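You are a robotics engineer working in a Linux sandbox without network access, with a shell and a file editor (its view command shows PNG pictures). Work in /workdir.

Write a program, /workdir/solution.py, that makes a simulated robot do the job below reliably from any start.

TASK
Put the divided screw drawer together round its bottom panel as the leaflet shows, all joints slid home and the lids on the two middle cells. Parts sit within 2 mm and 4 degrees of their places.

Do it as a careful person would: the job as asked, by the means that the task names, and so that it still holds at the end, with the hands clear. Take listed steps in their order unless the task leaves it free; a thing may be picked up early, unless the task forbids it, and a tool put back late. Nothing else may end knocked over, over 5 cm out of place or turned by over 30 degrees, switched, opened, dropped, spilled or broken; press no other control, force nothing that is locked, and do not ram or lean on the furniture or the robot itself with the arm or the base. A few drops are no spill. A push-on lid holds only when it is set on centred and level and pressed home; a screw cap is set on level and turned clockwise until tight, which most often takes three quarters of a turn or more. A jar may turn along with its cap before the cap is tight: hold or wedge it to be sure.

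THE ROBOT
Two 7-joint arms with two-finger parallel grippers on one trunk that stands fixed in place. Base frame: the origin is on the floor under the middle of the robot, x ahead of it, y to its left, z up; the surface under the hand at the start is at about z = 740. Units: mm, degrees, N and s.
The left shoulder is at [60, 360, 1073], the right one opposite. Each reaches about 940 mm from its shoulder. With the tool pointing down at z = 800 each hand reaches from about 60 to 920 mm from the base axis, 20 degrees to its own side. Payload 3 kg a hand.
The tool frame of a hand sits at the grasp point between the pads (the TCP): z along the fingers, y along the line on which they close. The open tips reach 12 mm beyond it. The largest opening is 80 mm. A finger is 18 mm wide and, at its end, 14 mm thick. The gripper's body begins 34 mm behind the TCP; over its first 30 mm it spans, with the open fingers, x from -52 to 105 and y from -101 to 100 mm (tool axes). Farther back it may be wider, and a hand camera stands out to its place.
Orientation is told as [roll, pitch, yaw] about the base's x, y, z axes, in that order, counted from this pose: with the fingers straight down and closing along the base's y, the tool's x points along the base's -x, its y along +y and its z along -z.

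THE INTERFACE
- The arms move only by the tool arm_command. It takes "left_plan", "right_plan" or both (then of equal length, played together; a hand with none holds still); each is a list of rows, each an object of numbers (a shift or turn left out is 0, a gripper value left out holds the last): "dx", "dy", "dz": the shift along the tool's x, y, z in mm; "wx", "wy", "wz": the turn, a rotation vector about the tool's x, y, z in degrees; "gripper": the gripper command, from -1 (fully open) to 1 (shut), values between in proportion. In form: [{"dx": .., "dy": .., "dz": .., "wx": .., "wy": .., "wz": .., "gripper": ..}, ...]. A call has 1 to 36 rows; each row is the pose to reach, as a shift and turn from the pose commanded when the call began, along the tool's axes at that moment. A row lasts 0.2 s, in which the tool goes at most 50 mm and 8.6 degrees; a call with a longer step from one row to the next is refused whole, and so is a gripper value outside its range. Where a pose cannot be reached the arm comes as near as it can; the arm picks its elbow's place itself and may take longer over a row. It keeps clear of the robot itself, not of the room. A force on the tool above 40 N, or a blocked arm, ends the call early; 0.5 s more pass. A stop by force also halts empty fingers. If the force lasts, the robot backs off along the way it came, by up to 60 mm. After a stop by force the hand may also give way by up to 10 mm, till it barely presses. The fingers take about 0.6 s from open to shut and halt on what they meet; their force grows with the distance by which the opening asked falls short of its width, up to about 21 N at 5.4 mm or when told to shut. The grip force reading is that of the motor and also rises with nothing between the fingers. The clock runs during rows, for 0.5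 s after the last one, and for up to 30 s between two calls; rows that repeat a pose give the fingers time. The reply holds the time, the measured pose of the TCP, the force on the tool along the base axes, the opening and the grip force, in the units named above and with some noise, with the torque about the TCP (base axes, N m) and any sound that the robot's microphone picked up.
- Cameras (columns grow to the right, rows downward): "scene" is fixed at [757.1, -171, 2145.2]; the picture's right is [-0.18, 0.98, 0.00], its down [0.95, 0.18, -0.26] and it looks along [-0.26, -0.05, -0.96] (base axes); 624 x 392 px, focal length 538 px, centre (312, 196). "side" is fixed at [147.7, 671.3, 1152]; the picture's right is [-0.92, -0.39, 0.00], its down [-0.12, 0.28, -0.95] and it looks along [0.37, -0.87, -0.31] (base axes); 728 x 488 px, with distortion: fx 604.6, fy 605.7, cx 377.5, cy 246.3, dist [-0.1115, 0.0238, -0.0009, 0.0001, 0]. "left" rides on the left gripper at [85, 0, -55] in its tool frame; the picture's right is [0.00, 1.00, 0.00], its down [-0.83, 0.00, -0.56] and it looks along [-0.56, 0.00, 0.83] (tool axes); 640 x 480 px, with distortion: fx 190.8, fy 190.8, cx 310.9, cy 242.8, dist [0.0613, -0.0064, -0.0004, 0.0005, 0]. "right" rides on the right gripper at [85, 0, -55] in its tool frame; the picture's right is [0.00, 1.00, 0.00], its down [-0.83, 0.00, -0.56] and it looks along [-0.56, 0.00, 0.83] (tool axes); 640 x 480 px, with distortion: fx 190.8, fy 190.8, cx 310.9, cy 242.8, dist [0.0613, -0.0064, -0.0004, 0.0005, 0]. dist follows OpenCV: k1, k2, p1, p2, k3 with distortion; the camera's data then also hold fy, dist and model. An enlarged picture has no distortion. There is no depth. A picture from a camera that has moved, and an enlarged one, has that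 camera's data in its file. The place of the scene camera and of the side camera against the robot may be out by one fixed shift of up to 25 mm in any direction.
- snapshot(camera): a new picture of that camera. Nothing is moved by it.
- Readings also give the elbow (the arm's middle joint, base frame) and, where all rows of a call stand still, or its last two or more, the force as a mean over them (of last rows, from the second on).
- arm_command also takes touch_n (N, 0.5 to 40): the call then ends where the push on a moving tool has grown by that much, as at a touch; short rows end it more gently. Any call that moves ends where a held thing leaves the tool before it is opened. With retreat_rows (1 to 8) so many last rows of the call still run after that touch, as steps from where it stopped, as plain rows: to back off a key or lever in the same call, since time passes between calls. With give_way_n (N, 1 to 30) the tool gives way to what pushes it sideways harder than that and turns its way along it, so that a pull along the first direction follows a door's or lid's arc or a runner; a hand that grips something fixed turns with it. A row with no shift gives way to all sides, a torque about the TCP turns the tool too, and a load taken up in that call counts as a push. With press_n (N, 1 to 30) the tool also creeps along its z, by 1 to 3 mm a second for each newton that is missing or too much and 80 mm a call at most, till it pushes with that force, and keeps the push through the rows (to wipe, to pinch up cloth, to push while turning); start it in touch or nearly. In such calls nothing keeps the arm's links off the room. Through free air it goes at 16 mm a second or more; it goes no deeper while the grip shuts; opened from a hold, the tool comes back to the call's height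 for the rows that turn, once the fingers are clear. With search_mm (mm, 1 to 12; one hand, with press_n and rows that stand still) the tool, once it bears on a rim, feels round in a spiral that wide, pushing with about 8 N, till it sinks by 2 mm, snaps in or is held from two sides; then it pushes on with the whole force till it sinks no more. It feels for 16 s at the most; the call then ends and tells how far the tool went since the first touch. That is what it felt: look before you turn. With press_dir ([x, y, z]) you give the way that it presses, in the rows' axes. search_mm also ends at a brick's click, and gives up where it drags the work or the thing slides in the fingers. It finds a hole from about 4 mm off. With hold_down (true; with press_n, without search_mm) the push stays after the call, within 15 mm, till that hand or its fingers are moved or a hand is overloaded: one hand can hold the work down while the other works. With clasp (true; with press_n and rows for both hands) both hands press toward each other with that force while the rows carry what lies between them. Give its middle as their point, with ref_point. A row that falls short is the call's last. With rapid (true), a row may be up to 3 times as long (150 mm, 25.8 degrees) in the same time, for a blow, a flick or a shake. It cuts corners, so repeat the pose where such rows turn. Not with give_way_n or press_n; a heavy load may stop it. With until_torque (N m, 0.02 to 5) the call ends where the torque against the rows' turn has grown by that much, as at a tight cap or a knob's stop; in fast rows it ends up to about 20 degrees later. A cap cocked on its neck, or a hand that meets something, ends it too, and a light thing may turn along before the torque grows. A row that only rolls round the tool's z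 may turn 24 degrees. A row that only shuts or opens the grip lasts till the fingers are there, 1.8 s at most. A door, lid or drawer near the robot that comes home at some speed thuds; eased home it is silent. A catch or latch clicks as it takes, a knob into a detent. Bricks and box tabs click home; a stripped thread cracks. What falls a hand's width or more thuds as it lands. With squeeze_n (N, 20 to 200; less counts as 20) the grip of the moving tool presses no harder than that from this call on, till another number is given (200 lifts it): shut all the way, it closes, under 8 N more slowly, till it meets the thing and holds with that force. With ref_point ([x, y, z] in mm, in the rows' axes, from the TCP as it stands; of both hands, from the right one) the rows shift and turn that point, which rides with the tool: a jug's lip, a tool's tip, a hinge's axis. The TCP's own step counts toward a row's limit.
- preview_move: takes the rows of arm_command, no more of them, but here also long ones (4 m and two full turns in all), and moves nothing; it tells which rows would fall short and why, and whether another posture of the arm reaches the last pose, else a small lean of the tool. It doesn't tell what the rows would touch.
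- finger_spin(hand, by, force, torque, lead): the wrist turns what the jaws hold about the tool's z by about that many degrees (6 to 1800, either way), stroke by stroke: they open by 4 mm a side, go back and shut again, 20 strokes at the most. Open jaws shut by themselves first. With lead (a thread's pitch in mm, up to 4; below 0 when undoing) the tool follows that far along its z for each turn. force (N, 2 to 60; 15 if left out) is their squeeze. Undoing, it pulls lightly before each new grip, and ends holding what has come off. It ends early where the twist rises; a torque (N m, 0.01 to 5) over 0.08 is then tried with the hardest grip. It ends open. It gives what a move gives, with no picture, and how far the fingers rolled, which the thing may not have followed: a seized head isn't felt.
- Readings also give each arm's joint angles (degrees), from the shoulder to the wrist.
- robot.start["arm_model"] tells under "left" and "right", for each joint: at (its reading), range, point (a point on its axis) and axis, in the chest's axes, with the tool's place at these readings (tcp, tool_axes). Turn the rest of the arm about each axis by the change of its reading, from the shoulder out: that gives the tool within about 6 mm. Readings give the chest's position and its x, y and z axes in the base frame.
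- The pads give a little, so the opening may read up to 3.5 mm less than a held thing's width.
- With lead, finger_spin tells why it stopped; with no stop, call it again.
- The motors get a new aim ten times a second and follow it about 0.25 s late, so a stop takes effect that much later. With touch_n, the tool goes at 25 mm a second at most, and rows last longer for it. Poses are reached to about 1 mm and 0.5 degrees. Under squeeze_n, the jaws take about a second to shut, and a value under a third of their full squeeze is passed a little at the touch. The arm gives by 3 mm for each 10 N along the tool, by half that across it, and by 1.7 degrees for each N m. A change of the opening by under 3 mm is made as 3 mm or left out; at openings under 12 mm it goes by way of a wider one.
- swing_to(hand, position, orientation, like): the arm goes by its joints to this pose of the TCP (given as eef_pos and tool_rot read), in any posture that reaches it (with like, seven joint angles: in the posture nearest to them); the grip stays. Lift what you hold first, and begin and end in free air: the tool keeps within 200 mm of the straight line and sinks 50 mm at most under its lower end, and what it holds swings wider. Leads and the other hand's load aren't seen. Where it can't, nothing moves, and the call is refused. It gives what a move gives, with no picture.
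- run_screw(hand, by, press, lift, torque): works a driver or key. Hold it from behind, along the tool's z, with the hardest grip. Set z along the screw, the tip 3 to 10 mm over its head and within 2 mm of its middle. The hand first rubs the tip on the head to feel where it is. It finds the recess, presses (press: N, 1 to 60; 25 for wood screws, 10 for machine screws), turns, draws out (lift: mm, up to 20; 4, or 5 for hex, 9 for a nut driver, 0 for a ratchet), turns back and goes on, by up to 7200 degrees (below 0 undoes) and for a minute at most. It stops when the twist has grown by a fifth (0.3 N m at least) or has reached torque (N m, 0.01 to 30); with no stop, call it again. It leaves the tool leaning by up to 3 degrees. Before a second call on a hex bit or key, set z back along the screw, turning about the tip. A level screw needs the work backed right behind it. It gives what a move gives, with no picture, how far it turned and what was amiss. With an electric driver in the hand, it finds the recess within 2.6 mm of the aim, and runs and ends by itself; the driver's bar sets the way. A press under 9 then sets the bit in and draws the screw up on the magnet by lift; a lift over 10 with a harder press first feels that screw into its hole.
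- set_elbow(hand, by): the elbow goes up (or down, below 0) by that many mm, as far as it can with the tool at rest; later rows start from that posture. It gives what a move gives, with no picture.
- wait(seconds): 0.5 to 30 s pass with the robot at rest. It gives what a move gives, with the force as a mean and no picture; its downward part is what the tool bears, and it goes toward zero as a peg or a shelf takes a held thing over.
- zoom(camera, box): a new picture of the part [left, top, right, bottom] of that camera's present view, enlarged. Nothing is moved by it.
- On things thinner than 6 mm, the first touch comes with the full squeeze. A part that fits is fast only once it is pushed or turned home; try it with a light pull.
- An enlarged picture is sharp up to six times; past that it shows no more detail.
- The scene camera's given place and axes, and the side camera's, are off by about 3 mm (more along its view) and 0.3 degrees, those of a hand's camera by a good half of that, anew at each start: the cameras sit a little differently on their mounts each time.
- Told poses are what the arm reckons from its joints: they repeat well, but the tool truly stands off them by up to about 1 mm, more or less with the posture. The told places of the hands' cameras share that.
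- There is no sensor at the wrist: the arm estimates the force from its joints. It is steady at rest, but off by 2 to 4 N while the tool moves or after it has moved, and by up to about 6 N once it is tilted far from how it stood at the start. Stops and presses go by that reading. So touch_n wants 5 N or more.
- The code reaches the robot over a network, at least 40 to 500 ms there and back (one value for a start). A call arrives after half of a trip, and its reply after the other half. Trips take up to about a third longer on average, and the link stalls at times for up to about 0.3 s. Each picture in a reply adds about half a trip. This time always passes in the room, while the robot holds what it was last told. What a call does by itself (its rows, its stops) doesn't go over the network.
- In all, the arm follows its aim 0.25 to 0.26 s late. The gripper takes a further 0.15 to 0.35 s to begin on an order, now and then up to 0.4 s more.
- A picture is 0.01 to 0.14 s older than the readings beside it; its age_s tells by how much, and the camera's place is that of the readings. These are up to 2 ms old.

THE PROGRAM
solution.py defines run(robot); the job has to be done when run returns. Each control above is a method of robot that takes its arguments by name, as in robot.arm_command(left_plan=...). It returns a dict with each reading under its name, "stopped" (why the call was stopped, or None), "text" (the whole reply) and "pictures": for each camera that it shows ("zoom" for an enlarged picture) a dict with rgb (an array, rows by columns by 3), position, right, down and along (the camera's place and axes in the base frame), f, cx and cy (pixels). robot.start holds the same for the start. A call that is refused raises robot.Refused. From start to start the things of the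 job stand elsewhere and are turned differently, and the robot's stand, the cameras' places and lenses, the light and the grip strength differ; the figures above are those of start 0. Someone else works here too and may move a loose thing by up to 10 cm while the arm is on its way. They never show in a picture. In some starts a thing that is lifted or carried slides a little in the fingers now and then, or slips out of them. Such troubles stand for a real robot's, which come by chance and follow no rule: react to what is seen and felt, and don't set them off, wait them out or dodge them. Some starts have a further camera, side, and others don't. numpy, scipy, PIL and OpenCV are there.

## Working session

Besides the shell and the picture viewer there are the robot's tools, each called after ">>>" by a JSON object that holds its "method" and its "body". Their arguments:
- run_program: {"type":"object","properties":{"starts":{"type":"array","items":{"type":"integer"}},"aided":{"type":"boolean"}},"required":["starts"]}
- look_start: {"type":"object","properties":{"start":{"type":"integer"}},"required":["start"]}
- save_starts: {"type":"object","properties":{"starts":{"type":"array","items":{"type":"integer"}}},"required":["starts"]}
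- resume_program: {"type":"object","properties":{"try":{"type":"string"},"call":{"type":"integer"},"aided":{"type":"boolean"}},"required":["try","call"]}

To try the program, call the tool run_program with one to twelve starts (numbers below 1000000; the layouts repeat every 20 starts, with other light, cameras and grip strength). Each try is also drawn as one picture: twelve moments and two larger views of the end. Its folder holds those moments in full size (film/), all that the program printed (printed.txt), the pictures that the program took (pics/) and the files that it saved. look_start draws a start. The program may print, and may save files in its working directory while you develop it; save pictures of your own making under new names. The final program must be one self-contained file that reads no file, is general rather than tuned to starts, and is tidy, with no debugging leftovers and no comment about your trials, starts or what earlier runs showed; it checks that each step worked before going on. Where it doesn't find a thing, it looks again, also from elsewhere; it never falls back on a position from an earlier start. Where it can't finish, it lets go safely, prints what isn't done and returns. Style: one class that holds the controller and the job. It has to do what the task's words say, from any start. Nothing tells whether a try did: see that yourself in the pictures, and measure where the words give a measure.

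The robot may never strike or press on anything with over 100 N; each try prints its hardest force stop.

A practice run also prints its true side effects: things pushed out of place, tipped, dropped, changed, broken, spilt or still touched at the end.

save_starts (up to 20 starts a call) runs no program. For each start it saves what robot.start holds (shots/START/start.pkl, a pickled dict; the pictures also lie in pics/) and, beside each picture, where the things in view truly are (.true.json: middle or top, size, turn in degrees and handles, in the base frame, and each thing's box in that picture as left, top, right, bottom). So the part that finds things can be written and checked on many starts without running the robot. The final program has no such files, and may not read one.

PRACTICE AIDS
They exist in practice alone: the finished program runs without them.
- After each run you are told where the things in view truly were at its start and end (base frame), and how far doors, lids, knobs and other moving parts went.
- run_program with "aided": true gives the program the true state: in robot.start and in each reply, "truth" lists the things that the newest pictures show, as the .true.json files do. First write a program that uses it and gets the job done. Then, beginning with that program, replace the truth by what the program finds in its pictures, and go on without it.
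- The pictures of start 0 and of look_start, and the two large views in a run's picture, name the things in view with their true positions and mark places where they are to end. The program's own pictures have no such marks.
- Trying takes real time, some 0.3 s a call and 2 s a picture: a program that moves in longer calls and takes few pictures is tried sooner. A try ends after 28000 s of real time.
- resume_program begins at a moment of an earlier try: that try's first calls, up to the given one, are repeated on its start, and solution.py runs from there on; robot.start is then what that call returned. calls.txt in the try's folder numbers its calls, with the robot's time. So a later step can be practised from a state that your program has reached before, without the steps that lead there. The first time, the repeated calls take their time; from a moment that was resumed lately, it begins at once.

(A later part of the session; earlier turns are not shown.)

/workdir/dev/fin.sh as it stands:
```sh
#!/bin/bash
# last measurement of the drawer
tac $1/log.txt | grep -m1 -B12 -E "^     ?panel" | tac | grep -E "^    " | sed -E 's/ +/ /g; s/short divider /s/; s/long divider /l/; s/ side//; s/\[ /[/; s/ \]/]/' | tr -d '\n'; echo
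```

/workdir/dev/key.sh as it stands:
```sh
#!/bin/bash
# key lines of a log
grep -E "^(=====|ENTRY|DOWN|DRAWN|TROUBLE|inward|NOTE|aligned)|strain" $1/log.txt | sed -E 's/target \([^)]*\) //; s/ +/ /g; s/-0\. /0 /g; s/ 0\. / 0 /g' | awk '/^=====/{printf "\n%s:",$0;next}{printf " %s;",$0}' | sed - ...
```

```bash
cd /workdir; for s in 20 25 2; do dev/key.sh runs/024_start$s | cut -c1-420; dev/fin.sh runs/024_start$s; done
```

```text
front:   aligned [-0.04 0.19 0.25 -0.04 0.06 -0.1 ]; inward -0.29; DOWN [-0.44 -0.35 0.25 -0.44 -0.64 -1.09] -0.42; DRAWN [-0.16 -0.35 0.43 -0.16 -0.2 -0.47];
left side:   aligned [-0.18 0.05 0.17 -0.18 -0.02 -0.24]; ENTRY [-0.33 0.61 -4.83 -0.33 0.2 -4.79]; inward 0.67; DOWN [-1.17 -1.6 -0.82 -1.17 -1.17 -0.24] -0.50; DRAWN [-0.38 -0.16 0.44 -0.38 -0.31 -0.71];
right side:   aligned [-0.01 -0.12 0.22 -0.01 -0.4 -0.07]; ENTRY [-0.08 -0.06 -4.3 -0.08 0.06 -4.7 ]; inward 0.23; DOWN [ 1.69 -0.19 -0.48 1.69 0.5 -0.16] -0.34; DRAWN [-0.3 -0.15 -0.7 -0.31 0.53 1.06];
back: strain 0.36; strain 0.36; aligned [ 0.19 -0.28 -0.65 0.19 -0.08 -0.2 ]; ENTRY [ 0.33 -0.21 -3.79 0.33 0.12 -3.19]; inward 0.19; DOWN [ 0.13 -1.38 -0.64 0.13 -0.97 -0.43] -0.53; DRAWN [ 0.03 0.13 -0.64 0.03 0.61 -0.43];
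short divider 1: strain 0.14; strain 0.13; aligned [ 0.13 -0.04 -0.09 0.13 0.07 -0.36]; ENTRY [-0.21 0.08 -4.81 -0.21 0.12 -4.89]; DOWN [-0.67 0.58 -0.5 -0.67 0.63 -0.59] -0.55;
short divider 2: strain 0.18; strain 0.21; aligned [ 0.13 0.12 0.02 0.13 -0.07 -0.09]; ENTRY [ 0.34 0 -4.35 0.34 -0.11 -4.35]; DOWN [ 0.1 0.42 -0.65 0.1 0.04 -0.65] -0.65;
short divider 3: strain 0.10; strain 0.19; aligned [-0.05 0.04 0.08 -0.05 0.15 -0.33]; ENTRY [-0.32 0.1 -3.98 -0.32 0.13 -4.45]; DOWN [-1.02 0.59 -0.43 -1.02 0.63 -0.64] -0.55;
long divider 1: strain 0.58; strain 0.52; aligned [-0.12 0.06 -0.28 -0.12 0.18 -0.29]; ENTRY [ 0.97 -0.29 -2.18 0.97 -0.7 -2.56]; DOWN [12.03 -0.6 19.92 6.58 -1.33 67.69] 50.86; strain 0.58; aligned [-0.29 -0.03 0.67 -0.29 0.13 0.16]; ENTRY [-0.62 0.06 -5.66 -0.62 0.06 -6.23]; DOWN [-0.87 0.12 0.09 -0.88 0.27 -1.59] -1.04;
long divider 2: strain 0.22; strain 0.24; aligned [-0.38 0.04 -0.68 -0.38 0.14 -0.02]; ENTRY [ 0.68 -0.45 -4.64 0.66 -0.09 -2.26]; DOWN [13. -0.54 13.62 6.33 -1.13 66.38] 47.59; strain 0.24; aligned [ 0.1 -0.05 -0.07 0.1 0 -0.29]; ENTRY [-0.62 -0.14 -3.62 -0.62 0.15 -4.43]; DOWN [-0.72 -0.03 -0.52 -0.72 0.17 -1.33] -1.06;
lid 1: strain 0.15; strain 0.14; aligned [ 0 -0.16 0.41 0 -0.15 0.52]; ENTRY [-0.83 -0.44 -3.46 -0.91 -0.8 -6.33]; DOWN [-0.17 -0.49 -0.56 -0.17 -0.63 -0.6 ] -0.58;
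lid 2: strain 0.11; strain 0.15; aligned [0.02 0.18 0.2 0.02 0.12 0.26]; ENTRY [ 0.68 -0.06 -4.27 0.68 -0.2 -3.98]; DOWN [ 1.58 0.56 -0.77 1.55 0.06 1.15] 0.12;
 panel unseen front [-0.02 -0.58 -0.48 -0.02 -0.35 -0.67] left [-0.53 0.45 0.41 -0.53 0.62 -0.12] right [0.22 0.15 -0.37 0.22 0.28 0.06] back [-0.01 0.64 -0.33 -0.01 -0.04 -0.32] s1 [0.09 -0.28 -0.06 0.09 -0.05 -0.09] s2 [0.04 0.3 -0.25 0.04 0.47 -0.31] s3 [0.06 -0.21 -0.26 0.06 -0.03 -0.22] l1 [0.07 0.02 -0.51 0.07 0.17 0.12] l2 [-0.08 0.41 0.07 -0.08 0.25 -0.69] lid 1 [-0.41 0.85 -0.47 -0.41 0.68 -0.34] lid 2 [-0.63 -0.02 -0.28 -0.64 0.1 -0.58]

front:   aligned [ 0.26 -0.09 -0.03 0.26 -0.26 0.41]; inward -0.96; DOWN [-0.44 0.02 -0.01 -0.44 -0.08 -0.37] -0.19; DRAWN [-0.28 0.38 0.19 -0.28 0.28 -0.17];
left side:   aligned [-0.03 0.28 0.27 -0.03 0.07 -0.14]; ENTRY [ 0.16 -0.42 -4.88 0.16 -0.45 -5.01]; inward 0.05; DOWN [-0.15 -0.6 -1.13 -0.16 -0.46 0.17] -0.40; DRAWN [-0.06 0.01 -0.23 -0.07 0.16 1.07];
right side:   aligned [ 0.22 -0.22 -0.81 0.22 0.19 -0.33]; ENTRY [ 0.34 -0.43 -4.11 0.33 0.05 -3.41]; inward -0.06; DOWN [ 1.3 -0.03 0.12 1.3 0.88 -0.78] -0.28; DRAWN [-0.23 0.41 -0.03 -0.23 -0.13 0.52];
back: strain 0.13; strain 0.12; aligned [ 0.14 -0.07 0.39 0.14 0.03 0 ]; ENTRY [ 0.23 -0.67 -3.79 0.23 -0.79 -4.44]; inward -1.01; DOWN [ 0.47 -0.81 -0.5 0.47 -0.68 0.08] -0.21; DRAWN [ 0.21 -0.55 -0.48 0.21 -0.34 -0.34];
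short divider 1: strain 0.08; strain 0.11; aligned [-0.23 0.37 0.17 -0.23 -0.66 0.04]; ENTRY [-0.34 0.22 -4.8 -0.34 -0.51 -4.9 ]; DOWN [ 0.51 0.23 0.26 0.5 -0.22 0.71] 0.46;
short divider 2: strain 0.04; strain 0.05; aligned [ 0.28 -0.08 -0.17 0.28 0.12 -0.18]; ENTRY [ 0.33 0.4 -4.59 0.33 0.38 -4.28]; DOWN [0.83 0.25 0.27 0.83 0.23 1.13] 0.64;
short divider 3: strain 0.08; strain 0.13; aligned [ 0.06 -0.04 -0.25 0.06 0.21 -0.07]; ENTRY [ 0.23 -0.19 -4.44 0.23 -0.2 -4.26]; DOWN [ 0.48 -0.02 -0.34 0.48 0.25 -0.16] -0.24;
long divider 1: strain 0.01; strain 0.06; aligned [ 0.25 -0.01 0.91 0.25 0.15 -0.07]; ENTRY [ 1.19 0.02 -5.26 1.17 0.13 -2.26]; DOWN [11.47 0.23 15.86 5.99 0.46 63.76] 46.36; strain 0.12; aligned [ 0.09 0.08 -0.48 0.09 0.07 -0.33]; ENTRY [ 0.26 0.03 -6.01 0.26 0.35 -4.3 ]; DOWN [ 1.01 -0.21 -1.24 1.01 0.19 -1.01] -1.09;
long divider 2: strain 0.02; strain 0.01; aligned [0 0.08 0.06 0 0.11 -0.35]; ENTRY [ 1.23 0.04 -7.22 1.17 -0.11 -2.13]; DOWN [13.14 -0.47 14.51 6.62 -0.74 66.7 ] 47.55; strain 0.05; aligned [ 0.15 0.13 0.22 0.14 -0.21 -0.15]; ENTRY [ 1.19 -0.8 -5.69 1.18 -0.63 -4.31]; DOWN [ 0.53 -1.1 -0.88 0.53 -1.22 -1.35] -1.19;
lid 1: strain 0.17; strain 0.16; aligned [ 0.06 -0.27 0.3 0.06 -0.27 0.33]; ENTRY [ 2.32 2.54 -5.51 2.3 2.02 -4.06]; DOWN [2.14 2.36 1.31 2.11 1.91 3.09] 2.24; DOWN [2. 2.51 1.29 1.98 1.88 2.39] 1.85; DOWN [2.55 2.49 1.52 2.53 2.1 2.79] 2.15; DOWN [2.3 2.68 1.37 2.29 2.19 2.51] 1.94; strain 0.10; aligned [-0.15 -0.08 -0.02 -0.15 0.15 -0.05]; ENTRY [ 0.59 0.65 -4.43 0.58 0.89 -4.02]; DOWN [0.66 1.46 1.26 0.65 1.28 2.0
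lid 2: strain 0.39; strain 0.35; aligned [ 0.08 -0.05 0.24 0.08 -0.15 0.26]; ENTRY [-0.13 0.56 -4.05 -0.14 -0.49 -4.94]; DOWN [ 0.19 0.08 -0.7 0.18 -0.53 -1.46] -1.08;
 panel unseen front [0.04 -0.99 0.29 0.03 1.35 0.4] left [1.03 1. 0.48 1.03 0.11 0.18] right [0.41 0.3 -0.02 0.41 0.04 0.05] back [-0.55 -0.58 0.59 -0.56 -1.16 0.25] s1 [-0.24 -0.02 0.22 -0.24 -0.55 0.5] s2 [-0.13 0.14 0.24 -0.13 -0.3 0.27] s3 [-0.01 0.23 0.45 -0.01 -0.2 -0.06] l1 [-0.01 -1.33 0.5 -0.02 0.6 0.38] l2 [-0.07 -0.99 0.45 -0.08 0.81 -0.28] lid 1 [-0.28 -0.63 0.43 -0.28 -1.11 0.35] lid 2 [-0.42 0.47 0.7 -0.42 0.13 0.01]

front: TROUBLE stopped in row 1 (right hand): the force on the tool passed its limit at 40 N (the readings are from after the stop); the commanded pose is now the measured one;
front:   aligned [-0.21 0.11 0.34 -0.21 -0.01 0.22]; inward -0.49; DOWN [-0.23 -0.44 -0.23 -0.23 -0.05 0.01] -0.11; DRAWN [-0.14 -0.07 0.47 -0.14 -0.12 0.71];
left side:   aligned [ 0.05 0.05 -0.16 0.05 0.25 -0.08]; ENTRY [-0.03 0.11 -5.11 -0.03 -0.15 -4.17]; inward -0.09; DOWN [-1.56 0.56 -0.45 -1.56 -0.02 0.23] -0.07; DRAWN [-0.28 0.02 1.27 -0.29 -0.27 0.49];
right side:   aligned [-0.02 0.15 -0.13 -0.02 -0.26 -0.44]; ENTRY [-1.02 -0.12 -3.36 -1.03 -0.67 -5.05]; inward -0.53; DOWN [ 1.3 -0.26 0.1 1.29 -0.27 -0.3 ] -0.08; DRAWN [-0.21 -0.1 -0.23 -0.21 0.16 0.82];
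back: strain 0.24; strain 0.24; aligned [-0.06 0.24 -0.53 -0.06 0 -0.24]; ENTRY [ 0.32 -0.12 -4.4 0.32 -0.19 -3.97]; inward -0.46; DOWN [ 0.16 -0.71 -0.24 0.16 -0.5 0.24] 0.00; DRAWN [-0.55 -0.62 -0.14 -0.55 -0.98 0.34];
short divider 1: strain 0.47; strain 0.46; aligned [ 0.25 0.05 -0.42 0.25 0.02 0.25]; ENTRY [ 0.11 -0.21 -4.06 0.1 -0.01 -3.22]; DOWN [ 0.57 -0.41 -0.14 0.56 -0.2 0.42] 0.11;
short divider 2: strain 0.20; strain 0.28; aligned [-0.27 -0.04 0.43 -0.27 0.06 0.27]; ENTRY [ 0.08 -0.11 -4.92 0.08 0.09 -4.66]; DOWN [-0.82 -0.7 -0.46 -0.82 -0.5 -0.48] -0.47;
short divider 3: strain 0.42; strain 0.40; aligned [-0.01 -0.01 -0.64 -0.01 0.04 -0.24]; ENTRY [ 0.02 -0.17 -4.39 0.02 -0.13 -4.11]; DOWN [-0.8 0.36 -0.41 -0.81 0.13 -0.97] -0.73;
long divider 1: strain 0.30; strain 0.30; aligned [-0.14 -0.09 0.28 -0.14 0.21 0.39]; ENTRY [-0.06 0.24 -5.28 -0.06 -0.15 -4.63]; DOWN [-0.31 0.31 -1.05 -0.31 0.29 -1.51] -1.35;
long divider 2: strain 0.17; strain 0.23; aligned [-0.06 0.02 0.15 -0.06 0.2 0.49]; ENTRY [ 0.55 -0.33 -5.27 0.54 -0.11 -3.96]; DOWN [-0.38 -0.29 -1.26 -0.39 0.31 -1.79] -1.61;
lid 1: strain 0.22; strain 0.14; aligned [-0.19 0.15 0.08 -0.19 -0.06 0.17]; ENTRY [ 0.18 1.01 -4.79 0.18 1.15 -4.11]; DOWN [-0.37 0.22 -0.69 -0.37 0.3 -0.48] -0.60;
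lid 2: strain 0.15; strain 0.15; aligned [-0.19 0.12 -0.34 -0.2 0.02 -0.5 ]; ENTRY [-0.77 -4.54 -1.76 -0.91 -2.1 -4.56]; DOWN [-0.85 -7.61 5.94 -1.49 -2.33 -0.22] 2.43; strain 0.13; aligned [-0.39 -0.11 0.27 -0.39 -0.2 0.27]; ENTRY [ 0.82 -0.69 -0.4 0.78 -0.93 1.41]; strain 0.05; aligned [-0.02 0.14 0.69 -0.02 0.27 0.55]; ENTRY [-1.18 -3.27 -1.91 -1.19 -2.78 -2.44]; DOWN [-0.46 -5.04 4.54 -0.47 -4.48 4.02] 3.87; DOWN
 panel unseen front [0.18 -1.53 -0.61 0.18 -2.16 -1.59] left [-1.1 -0.21 -0.47 -1.1 -0.12 -0.74] right [0.32 -0.65 -0.45 0.32 -0.05 -0.43] back [0.46 -0.56 -1.51 0.46 -0.97 -0.57] s1 [0.23 -0.03 -0.33 0.23 0.84 -0.99] s2 [0.11 -0.41 -0.55 0.11 0.36 -1.23] s3 [0.02 -0.42 -0.95 0.02 0.26 -1.7] l1 [-0.01 1.12 -1.34 -0.01 0.38 -1.45] l2 [-0.02 1.41 -1.19 -0.03 0.3 -1.41] lid 1 [-0.11 0.44 -0.92 -0.11 0.7 -1.37] lid 2 [0.33 0.41 -1.16 0.33 0.58 -1.44]
```

```bash
cd /workdir; grep -nE "^(=====|TROUBLE|NOTE|DRAWN|    )" runs/024_start26/log.txt | sed -E 's/ +/ /g' | sed -n '1,75p' | cut -c1-110 | paste - - | column -t -s$'\t'; echo; grep -nE "^(=====|TROUBLE|NOTE|    )" runs/024_start10/log.txt | sed -E 's/ +/ /g' | awk '/long divider 1/{f=1} f' | head -40 | cut -c1-110 | paste - - | column -t -s$'\t'
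```

```text
bash: column: command not found
bash: column: command not found
```

```bash
cd /workdir && ls dev dev/src runs | head -120 && wc -l dev/src/*.py dev/harness.py && cat dev/build.sh && cat dev/src/a_geometry.py
```

```text
dev:
__pycache__
brief.sh
build.sh
dbg.py
ed.py
fin.sh
harness.py
inhand.py
job.py
key.sh
layouts.py
lib.py
mock.py
mont.py
plot.py
rect.py
src
src_v1
src_v2
t1.py
t10.py
t11.py
t12.py
t13.py
t14.py
t15.py
t16.py
t2.py
t3.py
t4.py
t5.py
t6.py
t7.py
t8.py
t9.py

dev/src:
a_geometry.py
b_vision.py
c_plan.py
d_job.py

runs:
002_start0
003_start0
004_start0
005_start0
006_start0
007_start0
007_start1
007_start2
008_start0
009_start20
009_start21
009_start22
009_start23
009_start24
009_start25
009_start26
009_start27
009_start28
009_start29
009_start30
009_start31
010_start18
010_start5
010_start7
011_start18
011_start5
011_start7
012_start9
013_start18
013_start5
013_start7
013_start9
014_start5
015_start15
016_start15
017_start18
017_start19
017_start5
017_start7
018_start18
018_start5
019_start5
020_start13
021_start13
021_start3
022_start4
023_start16
024_start10
024_start2
024_start20
024_start23
024_start25
024_start26
  215 dev/src/a_geometry.py
  324 dev/src/b_vision.py
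  320 dev/src/c_plan.py
  648 dev/src/d_job.py
   45 dev/harness.py
 1552 total
#!/bin/bash
cat /workdir/dev/src/*.py > /workdir/dev/job.py
"""Puts the divided screw drawer together round its bottom panel.

All lengths are in mm and all angles in degrees. A pose is a 4 x 4 matrix. A board's own frame lies in its
middle: x along it, y through it towards the inside of the drawer, z up.
"""
from contextlib import suppress
from functools import cache
from itertools import product
from types import SimpleNamespace as Record

import cv2
import numpy as np
from scipy.spatial.transform import Rotation

TABLE = 740.0
SHOULDER = {"left": np.array([60.0, 360.0]), "right": np.array([60.0, -360.0])}
OTHER = {"left": "right", "right": "left"}


# ---------------------------------------------------------------- poses

def pose(x=0.0, y=0.0, z=0.0, yaw=0.0, pitch=0.0, roll=0.0):
    T = np.eye(4)
    T[:3, :3] = Rotation.from_euler("xyz", [roll, pitch, yaw], degrees=True).as_matrix()
    T[:3, 3] = x, y, z
    return T


DOWN = pose(pitch=180)


def to_pose(step):
    """The pose of a shift and a rotation vector."""
    T = pose(*step[:3])
    T[:3, :3] = Rotation.from_rotvec(np.array(step[3:], float), degrees=True).as_matrix()
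    return T


def to_step(T):
    return np.r_[T[:3, 3], Rotation.from_matrix(T[:3, :3]).as_rotvec(degrees=True)]


def inv(T):
    return np.linalg.inv(T)


def adjoint(T):
    """Carries a small step from the frame T into the frame in which T is given."""
    R = T[:3, :3]
    return np.block([[R, np.radians(np.cross(T[:3, 3], R.T).T)], [0 * R, R]])


def apply(T, points):
    return np.asarray(points, float) @ T[:3, :3].T + T[:3, 3]


def unit(v):
    return v / (np.linalg.norm(v, axis=-1, keepdims=True) + 1e-12)


def wrap(angle, period=360.0):
    return (angle + period / 2) % period - period / 2


def yaw_of(T):
    return np.degrees(np.arctan2(T[1, 0], T[0, 0]))


def tilt_of(T):
    return np.degrees(np.arccos(np.clip(T[2, 2], -1, 1)))


def levelled(T, z=None):
    return pose(T[0, 3], T[1, 3], T[2, 3] if z is None else z, yaw_of(T))


def raised(T, by):
    return pose(z=by) @ T


# ---------------------------------------------------------------- the parts' shapes

ROUNDING = 0.5


def prism_edges(outline, axis, low, high):
    """Convex edges of a counter-clockwise outline drawn out along an axis: both ends and both faces' normals."""
    def lift(q, h):
        return np.insert(np.asarray(q, float), axis, h)

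    ring = np.array(outline, float)
    way = unit(np.roll(ring, -1, 0) - ring)
    out = np.c_[way[:, 1], -way[:, 0]]
    edges = []
    for i, q in enumerate(ring):
        nxt = ring[(i + 1) % len(ring)]
        for h, sign in ((low, -1), (high, 1)):
            edges.append((lift(q, h), lift(nxt, h), lift((0, 0), sign), lift(out[i], 0)))
        if way[i - 1] @ out[i] > 0.3:
            edges.append((lift(q, low), lift(q, high), lift(out[i - 1], 0), lift(out[i], 0)))
    return edges


def notched(half_x, half_y, notches=()):
    """A rectangle with notches (middle, mouth, floor, depth) in its +y side."""
    ring = [(-half_x, -half_y), (half_x, -half_y), (half_x, half_y)]
    for x, mouth, floor, depth in sorted(notches, reverse=True):
        ring += [(x + mouth / 2, half_y), (x + floor / 2, half_y - depth),
                 (x - floor / 2, half_y - depth), (x - mouth / 2, half_y)]
    return ring + [(-half_x, half_y)]


def slotted(half_x, xs):
    """A divider's profile: chamfered corners, and slots from the upper edge to the middle."""
    end, flat = half_x, half_x - 1.3
    ring = [(-end, -21.7), (-flat, -23), (flat, -23), (end, -21.7), (end, 21.7), (flat, 23)]
    for x in sorted(xs, reverse=True):
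        ring += [(x + 4.4, 23), (x + 3.4, 22), (x + 3.4, 0), (x - 3.4, 0), (x - 3.4, 22), (x - 4.4, 23)]
    return np.array(ring + [(-flat, 23), (-end, 21.7)])


def make_shape(size, edges, solids=None, blur=0.15):
    """Points a millimetre apart on the edges, with their directions and faces, and boxes that hide things.
    The blur is how far from its edge a step in colour may show."""
    rows = []
    for a, b, n1, n2 in edges:
        length = np.linalg.norm(b - a)
        for s in np.linspace(0.8, length - 0.8, int(length)) if length > 2.5 else ():
            rows.append((a + (b - a) * s / length - ROUNDING * (n1 + n2) / (1 + n1 @ n2), (b - a) / length, n1, n2))
    points, along, n1, n2 = np.array(rows).transpose(1, 0, 2)
    half = np.array(size, float) / 2
    corners = np.array(list(product((-1, 1), repeat=3))) * half
    solids = [np.array(s, float) for s in solids or [(-half, half)]]
    return Record(half=half, corners=corners, points=points, along=along, n1=n1, n2=n2, solids=solids, blur=blur)


def make_shapes():
    def dados(*xs):
        return [(x, 6.8, 6.8, 3.4) for x in xs]

    def block(x, y, z):
        return make_shape((x, y, z), prism_edges(notched(x / 2, y / 2), 2, -z / 2, z / 2))

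    sockets = [(x, 7.7, 10.7, 7.3) for x in (-109, 109)]
    wall = make_shape((254, 16, 72), prism_edges(notched(127, 8, dados(-53, 0, 53) + sockets), 2, -36, 36))
    tongue = np.array([(76, -3.25), (83, -4.7), (83, 4.7), (76, 3.25)])
    side = make_shape((166, 12, 72), prism_edges(notched(76, 6, dados(-26.5, 26.5)), 2, -36, 36)
                      + prism_edges(tongue, 2, -27, 33) + prism_edges(-tongue, 2, -27, 33),
                      [((-76, -6, -36), (76, 6, 36)), ((-83, -3.3, -27), (83, 3.3, 33))])
    short = make_shape((159, 6, 46), prism_edges(slotted(79.5, (-26.5, 26.5)), 1, -3, 3))
    long = make_shape((212, 6, 46), prism_edges(-slotted(106, (-53, 0, 53)), 1, -3, 3))
    knob = 7.1 * np.exp(2j * np.pi * np.arange(12) / 12)
    lid = make_shape((52, 52, 25), prism_edges(notched(25.7, 25.7), 2, -5.5, -1.5)
                     + prism_edges(notched(23, 23), 2, -12.5, -5.5)
                     + [edge for k, edge in enumerate(prism_edges(np.c_[knob.real, knob.imag], 2, -2, 12.5)) if k % 3 < 2],
                     [((-25.7, -25.7, -5.5), (25.7, 25.7, -1.5)), ((-23, -23, -12.5), (23, 23, -5)),
                      ((-5.5, -5.5, -2), (5.5, 5.5, 12.5))], blur=0.35)
    return {"front": wall, "back": wall, "side": side, "short": short, "long": long, "lid": lid,
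            "panel": block(215, 162, 6), "stand4": block(100, 224, 24), "stand5": block(100, 282, 24)}


SHAPES = make_shapes()

# What the stands hold: kind, place across the stand, turn.
RACKS = {"stand4": [("long", -87, 0), ("long", -29, 0), ("front", 29, 0), ("back", 87, 180)],
         "stand5": [("short", -116, 0), ("short", -58, 0), ("short", 0, 0), ("side", 58, 180), ("side", 116, 180)]}
SLOT_FLOOR = 8.0


def thing(kind, T):
    return Record(kind=kind, shape=SHAPES[kind], T=T)


def rack(kind):
    """A stand at the origin with its boards."""
    return [thing(kind, pose(z=TABLE + 12))] + [
        thing(k, pose(0, y, TABLE + SLOT_FLOOR + SHAPES[k].half[2], turn)) for k, y, turn in RACKS[kind]]


def without(items, excluded):
    return [item for item in items if not any(item is other for other in excluded)]


def bottom_of(t):
    return apply(t.T, t.shape.corners)[:, 2].min()


def solids_of(things):
    return [(t.T, s) for t in things for s in t.shape.solids]


def hand_outline(tool, gap):
    """Boxes that cover what a hand's camera sees of its own hand."""
    g = gap / 2
    boxes = [((-55, -110, -100), (26, 110, -31))]
    for lo, hi in (((-11, g - 0.5, -13), (11, g + 16, 14)), ((-12, g + 3, -24), (12, g + 30, 2)),
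                   ((-14, g + 6, -40), (14, g + 42, -12))):
        boxes += [(lo, hi), ((lo[0], -hi[1], lo[2]), (hi[0], -lo[1], hi[2]))]
    return [(tool, np.array(b, float)) for b in boxes]


def border(lo, hi, z, spacing=10.0):
    """Points round a level rectangle."""
    xs, ys = (np.linspace(a, b, int(np.ceil((b - a) / spacing)) + 1) for a, b in zip(lo, hi))
    return np.array([(x, y, z) for x in xs for y in ys if x in xs[[0, -1]] or y in ys[[0, -1]]])


@cache
def hand_points(gap):
    """Points on the underside of a hand, in the tool's frame: its bar, its two cameras and its fingers."""
    fingers = [(x, side * (gap / 2 + y), z) for x, side in product((-9, 9), (-1, 1))
               for y, z in ((0, 12), (7, 12), (14, 12), (15, -9), (29, -24))]
    return np.concatenate([border((-21, -102), (21, 102), -34, 14), border((-53, -19), (-28, 19), -41, 14),
                           border((70, -14), (108, 14), -41, 14), fingers,
                           list(product((-32, 32), (-102, 102), (-85,)))])
```

```bash
cd /workdir && cat dev/src/b_vision.py
```

```text
# ---------------------------------------------------------------- pictures

def make_view(picture, hand, tool, gap):
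    told = np.eye(4)
    told[:3, :3] = Rotation.from_matrix(np.array([picture[k] for k in ("right", "down", "along")]).T).as_matrix()
    told[:3, 3] = picture["position"]
    image = cv2.GaussianBlur(np.asarray(picture["rgb"], np.float32), (0, 0), 0.8)
    return Record(image=image, told=told, camera=told, hand=hand, tool=tool, gap=gap, f=picture["f"],
                  centre=np.array([picture["cx"], picture["cy"]]) - 0.5, dist=picture.get("dist"))


def project(view, points):
    """Pixel places of points; those behind the camera land far outside the picture."""
    q = apply(inv(view.camera), points)
    x = np.clip(q[..., :2] / np.maximum(q[..., 2:], 1e-3), -2.5, 2.5)
    if view.dist is not None:
        r2 = np.minimum((x * x).sum(-1, keepdims=True), 5.0)
        x = x * (1 + view.dist[0] * r2 + view.dist[1] * r2 * r2)
    return np.where(q[..., 2:] > 1, x * view.f + view.centre, -1e4)


def hidden(eye, points, solids):
    """Which points lie behind one of the boxes."""
    out = np.zeros(len(points), bool)
    for T, (lo, hi) in solids:
        back = inv(T)
        start = apply(back, eye)
        ray = apply(back, points) - start + 1e-9
        a, b = (lo + 0.4 - start) / ray, (hi - 0.4 - start) / ray
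        enter, leave = np.minimum(a, b).max(1), np.maximum(a, b).min(1)
        out |= (enter < leave) & (enter < 1) & (leave > 0)
    return out


def in_sight(view, points, solids=(), border=3):
    uv = project(view, points)
    seen = ((uv > border) & (uv < np.array(view.image.shape[1::-1]) - 1 - border)).all(1)
    seen[seen] = ~hidden(view.camera[:3, 3], points[seen], list(solids) + hand_outline(view.tool, view.gap))
    return seen


def sample(view, uv):
    uv = uv.astype(np.float32)
    return cv2.remap(view.image, uv[..., 0], uv[..., 1], cv2.INTER_CUBIC, borderMode=cv2.BORDER_REPLICATE)


def is_mat(rgb):
    """From 0 to 1: how much a colour is the green of the mat."""
    return np.clip((np.log((rgb[..., 1] + 4) / (np.maximum(rgb[..., 0], 0) + 4)) - 0.12) / 0.14, 0, 1)


# ---------------------------------------------------------------- fitting shapes to the edges in pictures

def trace(views, things, others, reach, top_only):
    """Looks across the things' visible edges, `reach` mm to both sides, for steps in colour."""
    solids = solids_of(list(things) + list(others))
    slots = np.arange(-20, 21)
    found = []
    for (number, view), t in product(enumerate(views), things):
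        eye, R = view.camera[:3, 3], t.T[:3, :3]
        points, along = apply(t.T, t.shape.points), t.shape.along @ R.T
        n1, n2, ray = t.shape.n1 @ R.T, t.shape.n2 @ R.T, unit(eye - points)
        f1, f2 = (n1 * ray).sum(1), (n2 * ray).sum(1)
        top = ((n1[:, 2] > 0.6) & (f1 > 0)) | ((n2[:, 2] > 0.6) & (f2 > 0))
        keep = top if top_only else top | (np.maximum(f1, f2) > 0.02)
        across = unit(np.cross(along, ray))
        middle = unit(n1 + n2)
        rim = across * np.sign((across * middle).sum(1, keepdims=True))
        points = points + ROUNDING * np.where((f1 * f2 < 0)[:, None], rim, middle)
        for side in (-1.0, 1.0):
            keep[keep] = in_sight(view, (points + side * across + 3 * ray)[keep], solids, 5)
        keep[keep] = in_sight(view, points[keep], solids, 5)
        if not keep.any():
            continue
        points, along, across = points[keep], along[keep], across[keep]
        uv = project(view, points)
        way, slide = project(view, points + across) - uv, project(view, points + along) - uv
        pixel = 1 / np.linalg.norm(way, axis=1)
        step = np.maximum(pixel, reach / 19)
        line = uv[:, None] + (way * step[:, None])[:, None] * slots[:, None]
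        profile = sum(sample(view, line + k * unit(slide)[:, None]) for k in (-1.2, 0, 1.2)) / 3
        slope = np.sqrt((np.diff(profile, axis=1) ** 2).mean(2))
        a, b, c = slope[:, :-2], slope[:, 1:-1], slope[:, 2:]
        peak = (b > a) & (b >= c)
        offset = (slots[1:-2] + 0.5 + np.where(peak, (a - c) / (2 * (a - 2 * b + c) - 1e-6), 0)) * step[:, None]
        excess = np.maximum(b - 1.2 - 0.12 * b.max(1, keepdims=True), 0)
        aloft = (f1 * f2 < 0)[keep] & (points[:, 2] > TABLE + 30)
        weight = np.where(aloft, 1.0, np.where(top[keep], 0.7, 0.2)) * np.minimum(np.linalg.norm(slide, axis=1), 1)
        found.append((points, across, pixel, step, offset, peak * excess / (excess + 6), weight,
                      np.hypot(0.7 * step, t.shape.blur), np.full(len(points), number)))
    if not found:
        return None
    names = "points", "across", "pixel", "step", "offset", "strength", "weight", "width", "view"
    return Record(**{name: np.concatenate(column) for name, column in zip(names, zip(*found))})


def leverage(edges, frame):
    """How far each edge point moves across its edge for a small step of the frame."""
    across = edges.across @ frame[:3, :3]
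    return np.c_[across, np.radians(np.cross(apply(inv(frame), edges.points), across))]


def rarity(J, most):
    """More weight for the few edge points that tell of a direction of which the others tell nothing."""
    return np.clip((np.abs(J) / (np.abs(J).mean(0) + 1e-6)).max(1), 1, most)


def best_shift(edges, J, window):
    """Tries all steps within the window and gives the one that puts the most edges on steps in colour."""
    grain = np.median(edges.step)
    axes = [np.linspace(-w, w, 2 * int(min(12, np.ceil(w * np.abs(j).max() / grain))) + 1) for w, j in zip(window, J.T)]
    steps = np.array(list(product(*axes)))
    blurred = cv2.GaussianBlur(edges.strength, (7, 1), 1.1)
    weight = edges.weight * rarity(J[:, np.array(window) > 0], 3)
    pick = np.arange(0, len(J), len(J) // 1500 + 1)
    slot = np.rint(steps @ (J[pick] / edges.step[pick, None]).T + 18.5).astype(int)
    return steps[np.argmax(blurred[pick, np.clip(slot, 0, 37)] @ weight[pick])]


def settle(edges, J, sigma, step, done, gates):
    """Robust least squares for the step; `done` is the way already gone from the prior, whose spread is sigma."""
    prior = 1 / np.maximum(np.array(sigma, float), 1e-5) ** 2
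    noise = 15 * (0.1 ** 2 + (0.25 * edges.pixel) ** 2)
    for gate in gates:
        pull = edges.strength * np.exp(-0.5 * ((edges.offset - (J @ step)[:, None]) / edges.width[:, None] / gate) ** 2)
        total = pull.sum(1)
        trust = total / (total + 0.06)
        weight = edges.weight * trust / noise
        info = (J.T * weight) @ J + np.diag(prior)
        step = np.linalg.solve(info, (J.T * weight) @ ((pull * edges.offset).sum(1) / (total + 1e-9)) - prior * done)
    return Record(step=step, support=np.average(trust, weights=edges.weight + 1e-9), seen=edges.weight.sum(),
                  merit=np.average(trust, weights=edges.weight * rarity(J[:, :2], 5) + 1e-9),
                  spread=np.sqrt(np.diag(np.linalg.inv(info))))


def fit(views, things, others=(), sigma=(20, 20, 0, 0, 0, 10), window=(0,) * 6, frame=None, top_only=True):
    """The rigid motion of the things, searched within the window along the frame's axes, that fits the pictures.

    The result holds the motion (in the base frame), the share of the edges that the pictures support and how
    much edge was in sight. The things themselves are left where they are.
    """
    frame = things[0].T if frame is None else frame
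    done, result = np.zeros(6), None
    size = max(np.linalg.norm(apply(inv(frame) @ t.T, t.shape.corners), axis=1).max() for t in things)
    for first in (True, False, False):
        here = frame @ to_pose(done)
        moved = [thing(t.kind, here @ inv(frame) @ t.T) for t in things]
        search = first and any(window)
        reach = np.linalg.norm(window[:3]) + np.radians(max(window[3:])) * size if search else 2.0
        edges = trace(views, moved, others, reach, top_only and not search)
        if edges is None or len(edges.points) < 12:
            return Record(motion=np.eye(4), step=np.zeros(6), support=0.0, merit=0.0, seen=0.0, spread=np.full(6, 99.0))
        J = leverage(edges, here)
        start = best_shift(edges, J, window) if search else np.zeros(6)
        result = settle(edges, J, sigma, start, done, (2.5, 2, 1.5, 1.2, 1, 1) if first else (1.5, 1.2, 1, 1))
        done = to_step(to_pose(done) @ to_pose(result.step))
    result.step, result.motion = done, frame @ to_pose(done) @ inv(frame)
    return result


def fit_from(starts, views, kind, others, **options):
    """The best of the fits of one thing that begin at each of several poses."""
    results = [fit(views, [thing(kind, T)], others, **options) for T in starts]
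    for result, T in zip(results, starts):
        result.T = result.motion @ T
    return max(results, key=lambda result: result.merit)


def fit_mount(views, panel, others):
    """The error of a hand camera's told pose, and the panel's pose, from pictures of the panel."""
    done = np.zeros(12)
    sigma = (10, 10, 0, 0, 0, 5) + (2.5,) * 3 + (0.3,) * 3
    for reach, gates in ((8, (8, 6, 4, 3, 2)), (3, (3, 2, 1.5, 1)), (2, (1.5, 1, 1))):
        for view in views:
            view.camera = view.told @ to_pose(done[6:])
        here = panel.T @ to_pose(done[:6])
        edges = trace(views, [thing("panel", here)], others, reach, True)
        if edges is None:
            return None
        J = np.c_[leverage(edges, here), np.zeros((len(edges.points), 6))]
        for number, view in enumerate(views):
            J[edges.view == number, 6:] = -leverage(edges, view.camera)[edges.view == number]
        result = settle(edges, J, sigma, np.zeros(12), done, gates)
        done += result.step
    result.mount, result.T = to_pose(done[6:]), panel.T @ to_pose(done[:6])
    return result


# ---------------------------------------------------------------- searching the table

CELL = 2.0
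MAP_ORIGIN = np.array([60.0, -1000.0])
MAP_SHAPE = (560, 860)
MAP_POINTS = MAP_ORIGIN + CELL * np.dstack(np.indices(MAP_SHAPE))


def plan_view(views, z, solids=()):
    """The pictures laid flat at height z: where mat shows, what is seen at all, and the direction of edges."""
    grid = np.dstack([MAP_POINTS, np.full(MAP_SHAPE, z)])
    mat, count, field = (np.zeros(MAP_SHAPE, kind) for kind in (np.float32, np.float32, np.complex64))
    for view in views:
        coarse = grid[::4, ::4]
        seen = in_sight(view, coarse.reshape(-1, 3), solids).reshape(coarse.shape[:2])
        seen &= unit(view.camera[:3, 3] - coarse)[..., 2] > 0.45
        seen = cv2.erode(seen.astype(np.uint8), np.ones((3, 3))).repeat(4, 0).repeat(4, 1)
        flat = sample(view, project(view, grid))
        slope = (cv2.Sobel(flat, -1, 0, 1) + 1j * cv2.Sobel(flat, -1, 1, 0)) / 8
        turn = (slope ** 2).mean(2)
        field += seen * turn / (np.abs(turn) + 25)
        mat = np.maximum(mat, seen * is_mat(flat))
        count += seen
    field /= np.maximum(count, 1)
    field = np.dstack([cv2.GaussianBlur(f, (0, 0), 1.1) for f in (field.real.copy(), field.imag.copy())])
    return Record(mat=mat, seen=count > 0, field=field)


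def map_cells(points):
    cells = np.rint((np.asarray(points)[..., :2] - MAP_ORIGIN) / CELL).astype(int)
    return tuple(np.moveaxis(np.clip(cells, 0, np.array(MAP_SHAPE) - 1), -1, 0))


def top_face(t, count):
    """Points round the thing's upper face, and their outward directions."""
    lo, hi = t.shape.solids[0]
    up = np.argmax(np.abs(t.T[2, :3]))
    points, normals = [], []
    for axis, end in product((k for k in range(3) if k != up), (0, 1)):
        run = 3 - up - axis
        n = int(np.clip((hi[run] - lo[run]) / 20, 1, count))
        for s in (np.arange(n) + 0.5) / n:
            q = np.zeros(3)
            q[[up, axis, run]] = (hi if t.T[2, up] > 0 else lo)[up], (lo, hi)[end][axis], lo[run] + s * (hi - lo)[run]
            points.append(q)
            normals.append(np.eye(3)[axis] * (2 * end - 1))
    return apply(t.T, points), np.array(normals) @ t.T[:3, :3].T


def scan(plans, things, allowed, yaws, count, on_mat=True):
    """The likeliest places on the table for a group of things given at the origin; plans(z) is a plan view."""
    points, normals = (np.concatenate(c) for c in zip(*(top_face(t, 5) for t in things)))
    ring = points + 9 * normals
    ring = ring[~hidden_from_above(ring, things)]
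    rows, columns = np.nonzero(allowed[80:-80, 80:-80])
    if not len(rows):
        return []
    lo, hi = np.array([rows.min(), columns.min()]) + 80, np.array([rows.max(), columns.max()]) + 81

    def cut(layer, point):
        i, j = np.clip(np.rint(point[:2] / CELL).astype(int), -80, 80)
        return layer[lo[0] + i:hi[0] + i:2, lo[1] + j:hi[1] + j:2]

    scores = []
    for yaw in yaws:
        turn, score = pose(yaw=yaw), 0
        for p, n in zip(apply(turn, points), apply(turn, normals)):
            plan = plans(round(p[2]))
            field = cut(plan.field, p)
            score = score + (1.5 * (field[..., 0] * (n[0] ** 2 - n[1] ** 2) + field[..., 1] * (2 * n[0] * n[1]))
                             - cut(plan.mat, p - 3 * n)) / len(points)
        for p in apply(turn, ring) if on_mat else ():
            score += cut(plans(round(points[:, 2].min())).mat, p) / len(ring)
        scores.append(np.where(cut(allowed, np.zeros(2)), score, -9))
    scores, found = np.array(scores), []
    for _ in range(count):
        k, i, j = np.unravel_index(np.argmax(scores), scores.shape)
        found.append((scores[k, i, j], pose(*(MAP_ORIGIN + CELL * (lo + 2 * np.array([i, j]))), 0, yaws[k])))
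        scores[np.abs(wrap(np.array(yaws) - yaws[k])) < 20, max(i - 4, 0):i + 5, max(j - 4, 0):j + 5] = -9
    return found


def hidden_from_above(points, things, margin=4.0):
    out = np.zeros(len(points), bool)
    for t in things:
        local = apply(inv(t.T), np.c_[points[:, :2], np.full(len(points), t.T[2, 3])])
        out |= (np.abs(local) < t.shape.half + margin).all(1)
    return out


def footprint(corners):
    cover = np.zeros(MAP_SHAPE, np.uint8)
    return cv2.fillConvexPoly(cover, cv2.convexHull(np.column_stack(map_cells(corners)[::-1]).astype(np.int32)), 1) > 0


def widened(layer, margin):
    size = 2 * round(margin / CELL) + 1
    return cv2.dilate(layer, cv2.getStructuringElement(cv2.MORPH_ELLIPSE, (size, size)))


def height_map(ground, things, margin=4.0):
    """The height of the ground with the things on it, each made wider by the margin."""
    heights = ground.copy()
    for T, solid in solids_of(things):
        corners = apply(T, list(product(*solid.T)))
        heights = np.maximum(heights, footprint(corners) * np.float32(corners[:, 2].max()))
    return widened(heights, margin)


def above(heights, points, clearance=0.5):
    return (points[..., 2] > heights[map_cells(points)] + clearance).all(-1)


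def narrowed(mask, margin):
    return widened((~mask).astype(np.uint8), margin) == 0


def largest(mask):
    _, labels, stats, _ = cv2.connectedComponentsWithStats(mask.astype(np.uint8))
    return labels == 1 + np.argmax(np.r_[stats[1:, cv2.CC_STAT_AREA], 0])


def mat_of(plan):
    """The whole mat, with what stands on it."""
    green = largest(widened(narrowed(plan.mat > 0.5, 6).astype(np.uint8), 6) > 0)
    return footprint(MAP_POINTS[green]) if green.any() else green


def ground_of(views, things, mat):
    """The height of the table. The large thing on it that is no part is the leaflet, which leans back."""
    plan = plan_view(views, TABLE, solids_of(things))
    core = largest(narrowed(mat & plan.seen & (plan.mat < 0.5), 30))
    behind = np.maximum.accumulate(widened(core.astype(np.uint8), 30), axis=0)
    return (TABLE + 2.2 * CELL * np.cumsum(behind, axis=0)).astype(np.float32)
```

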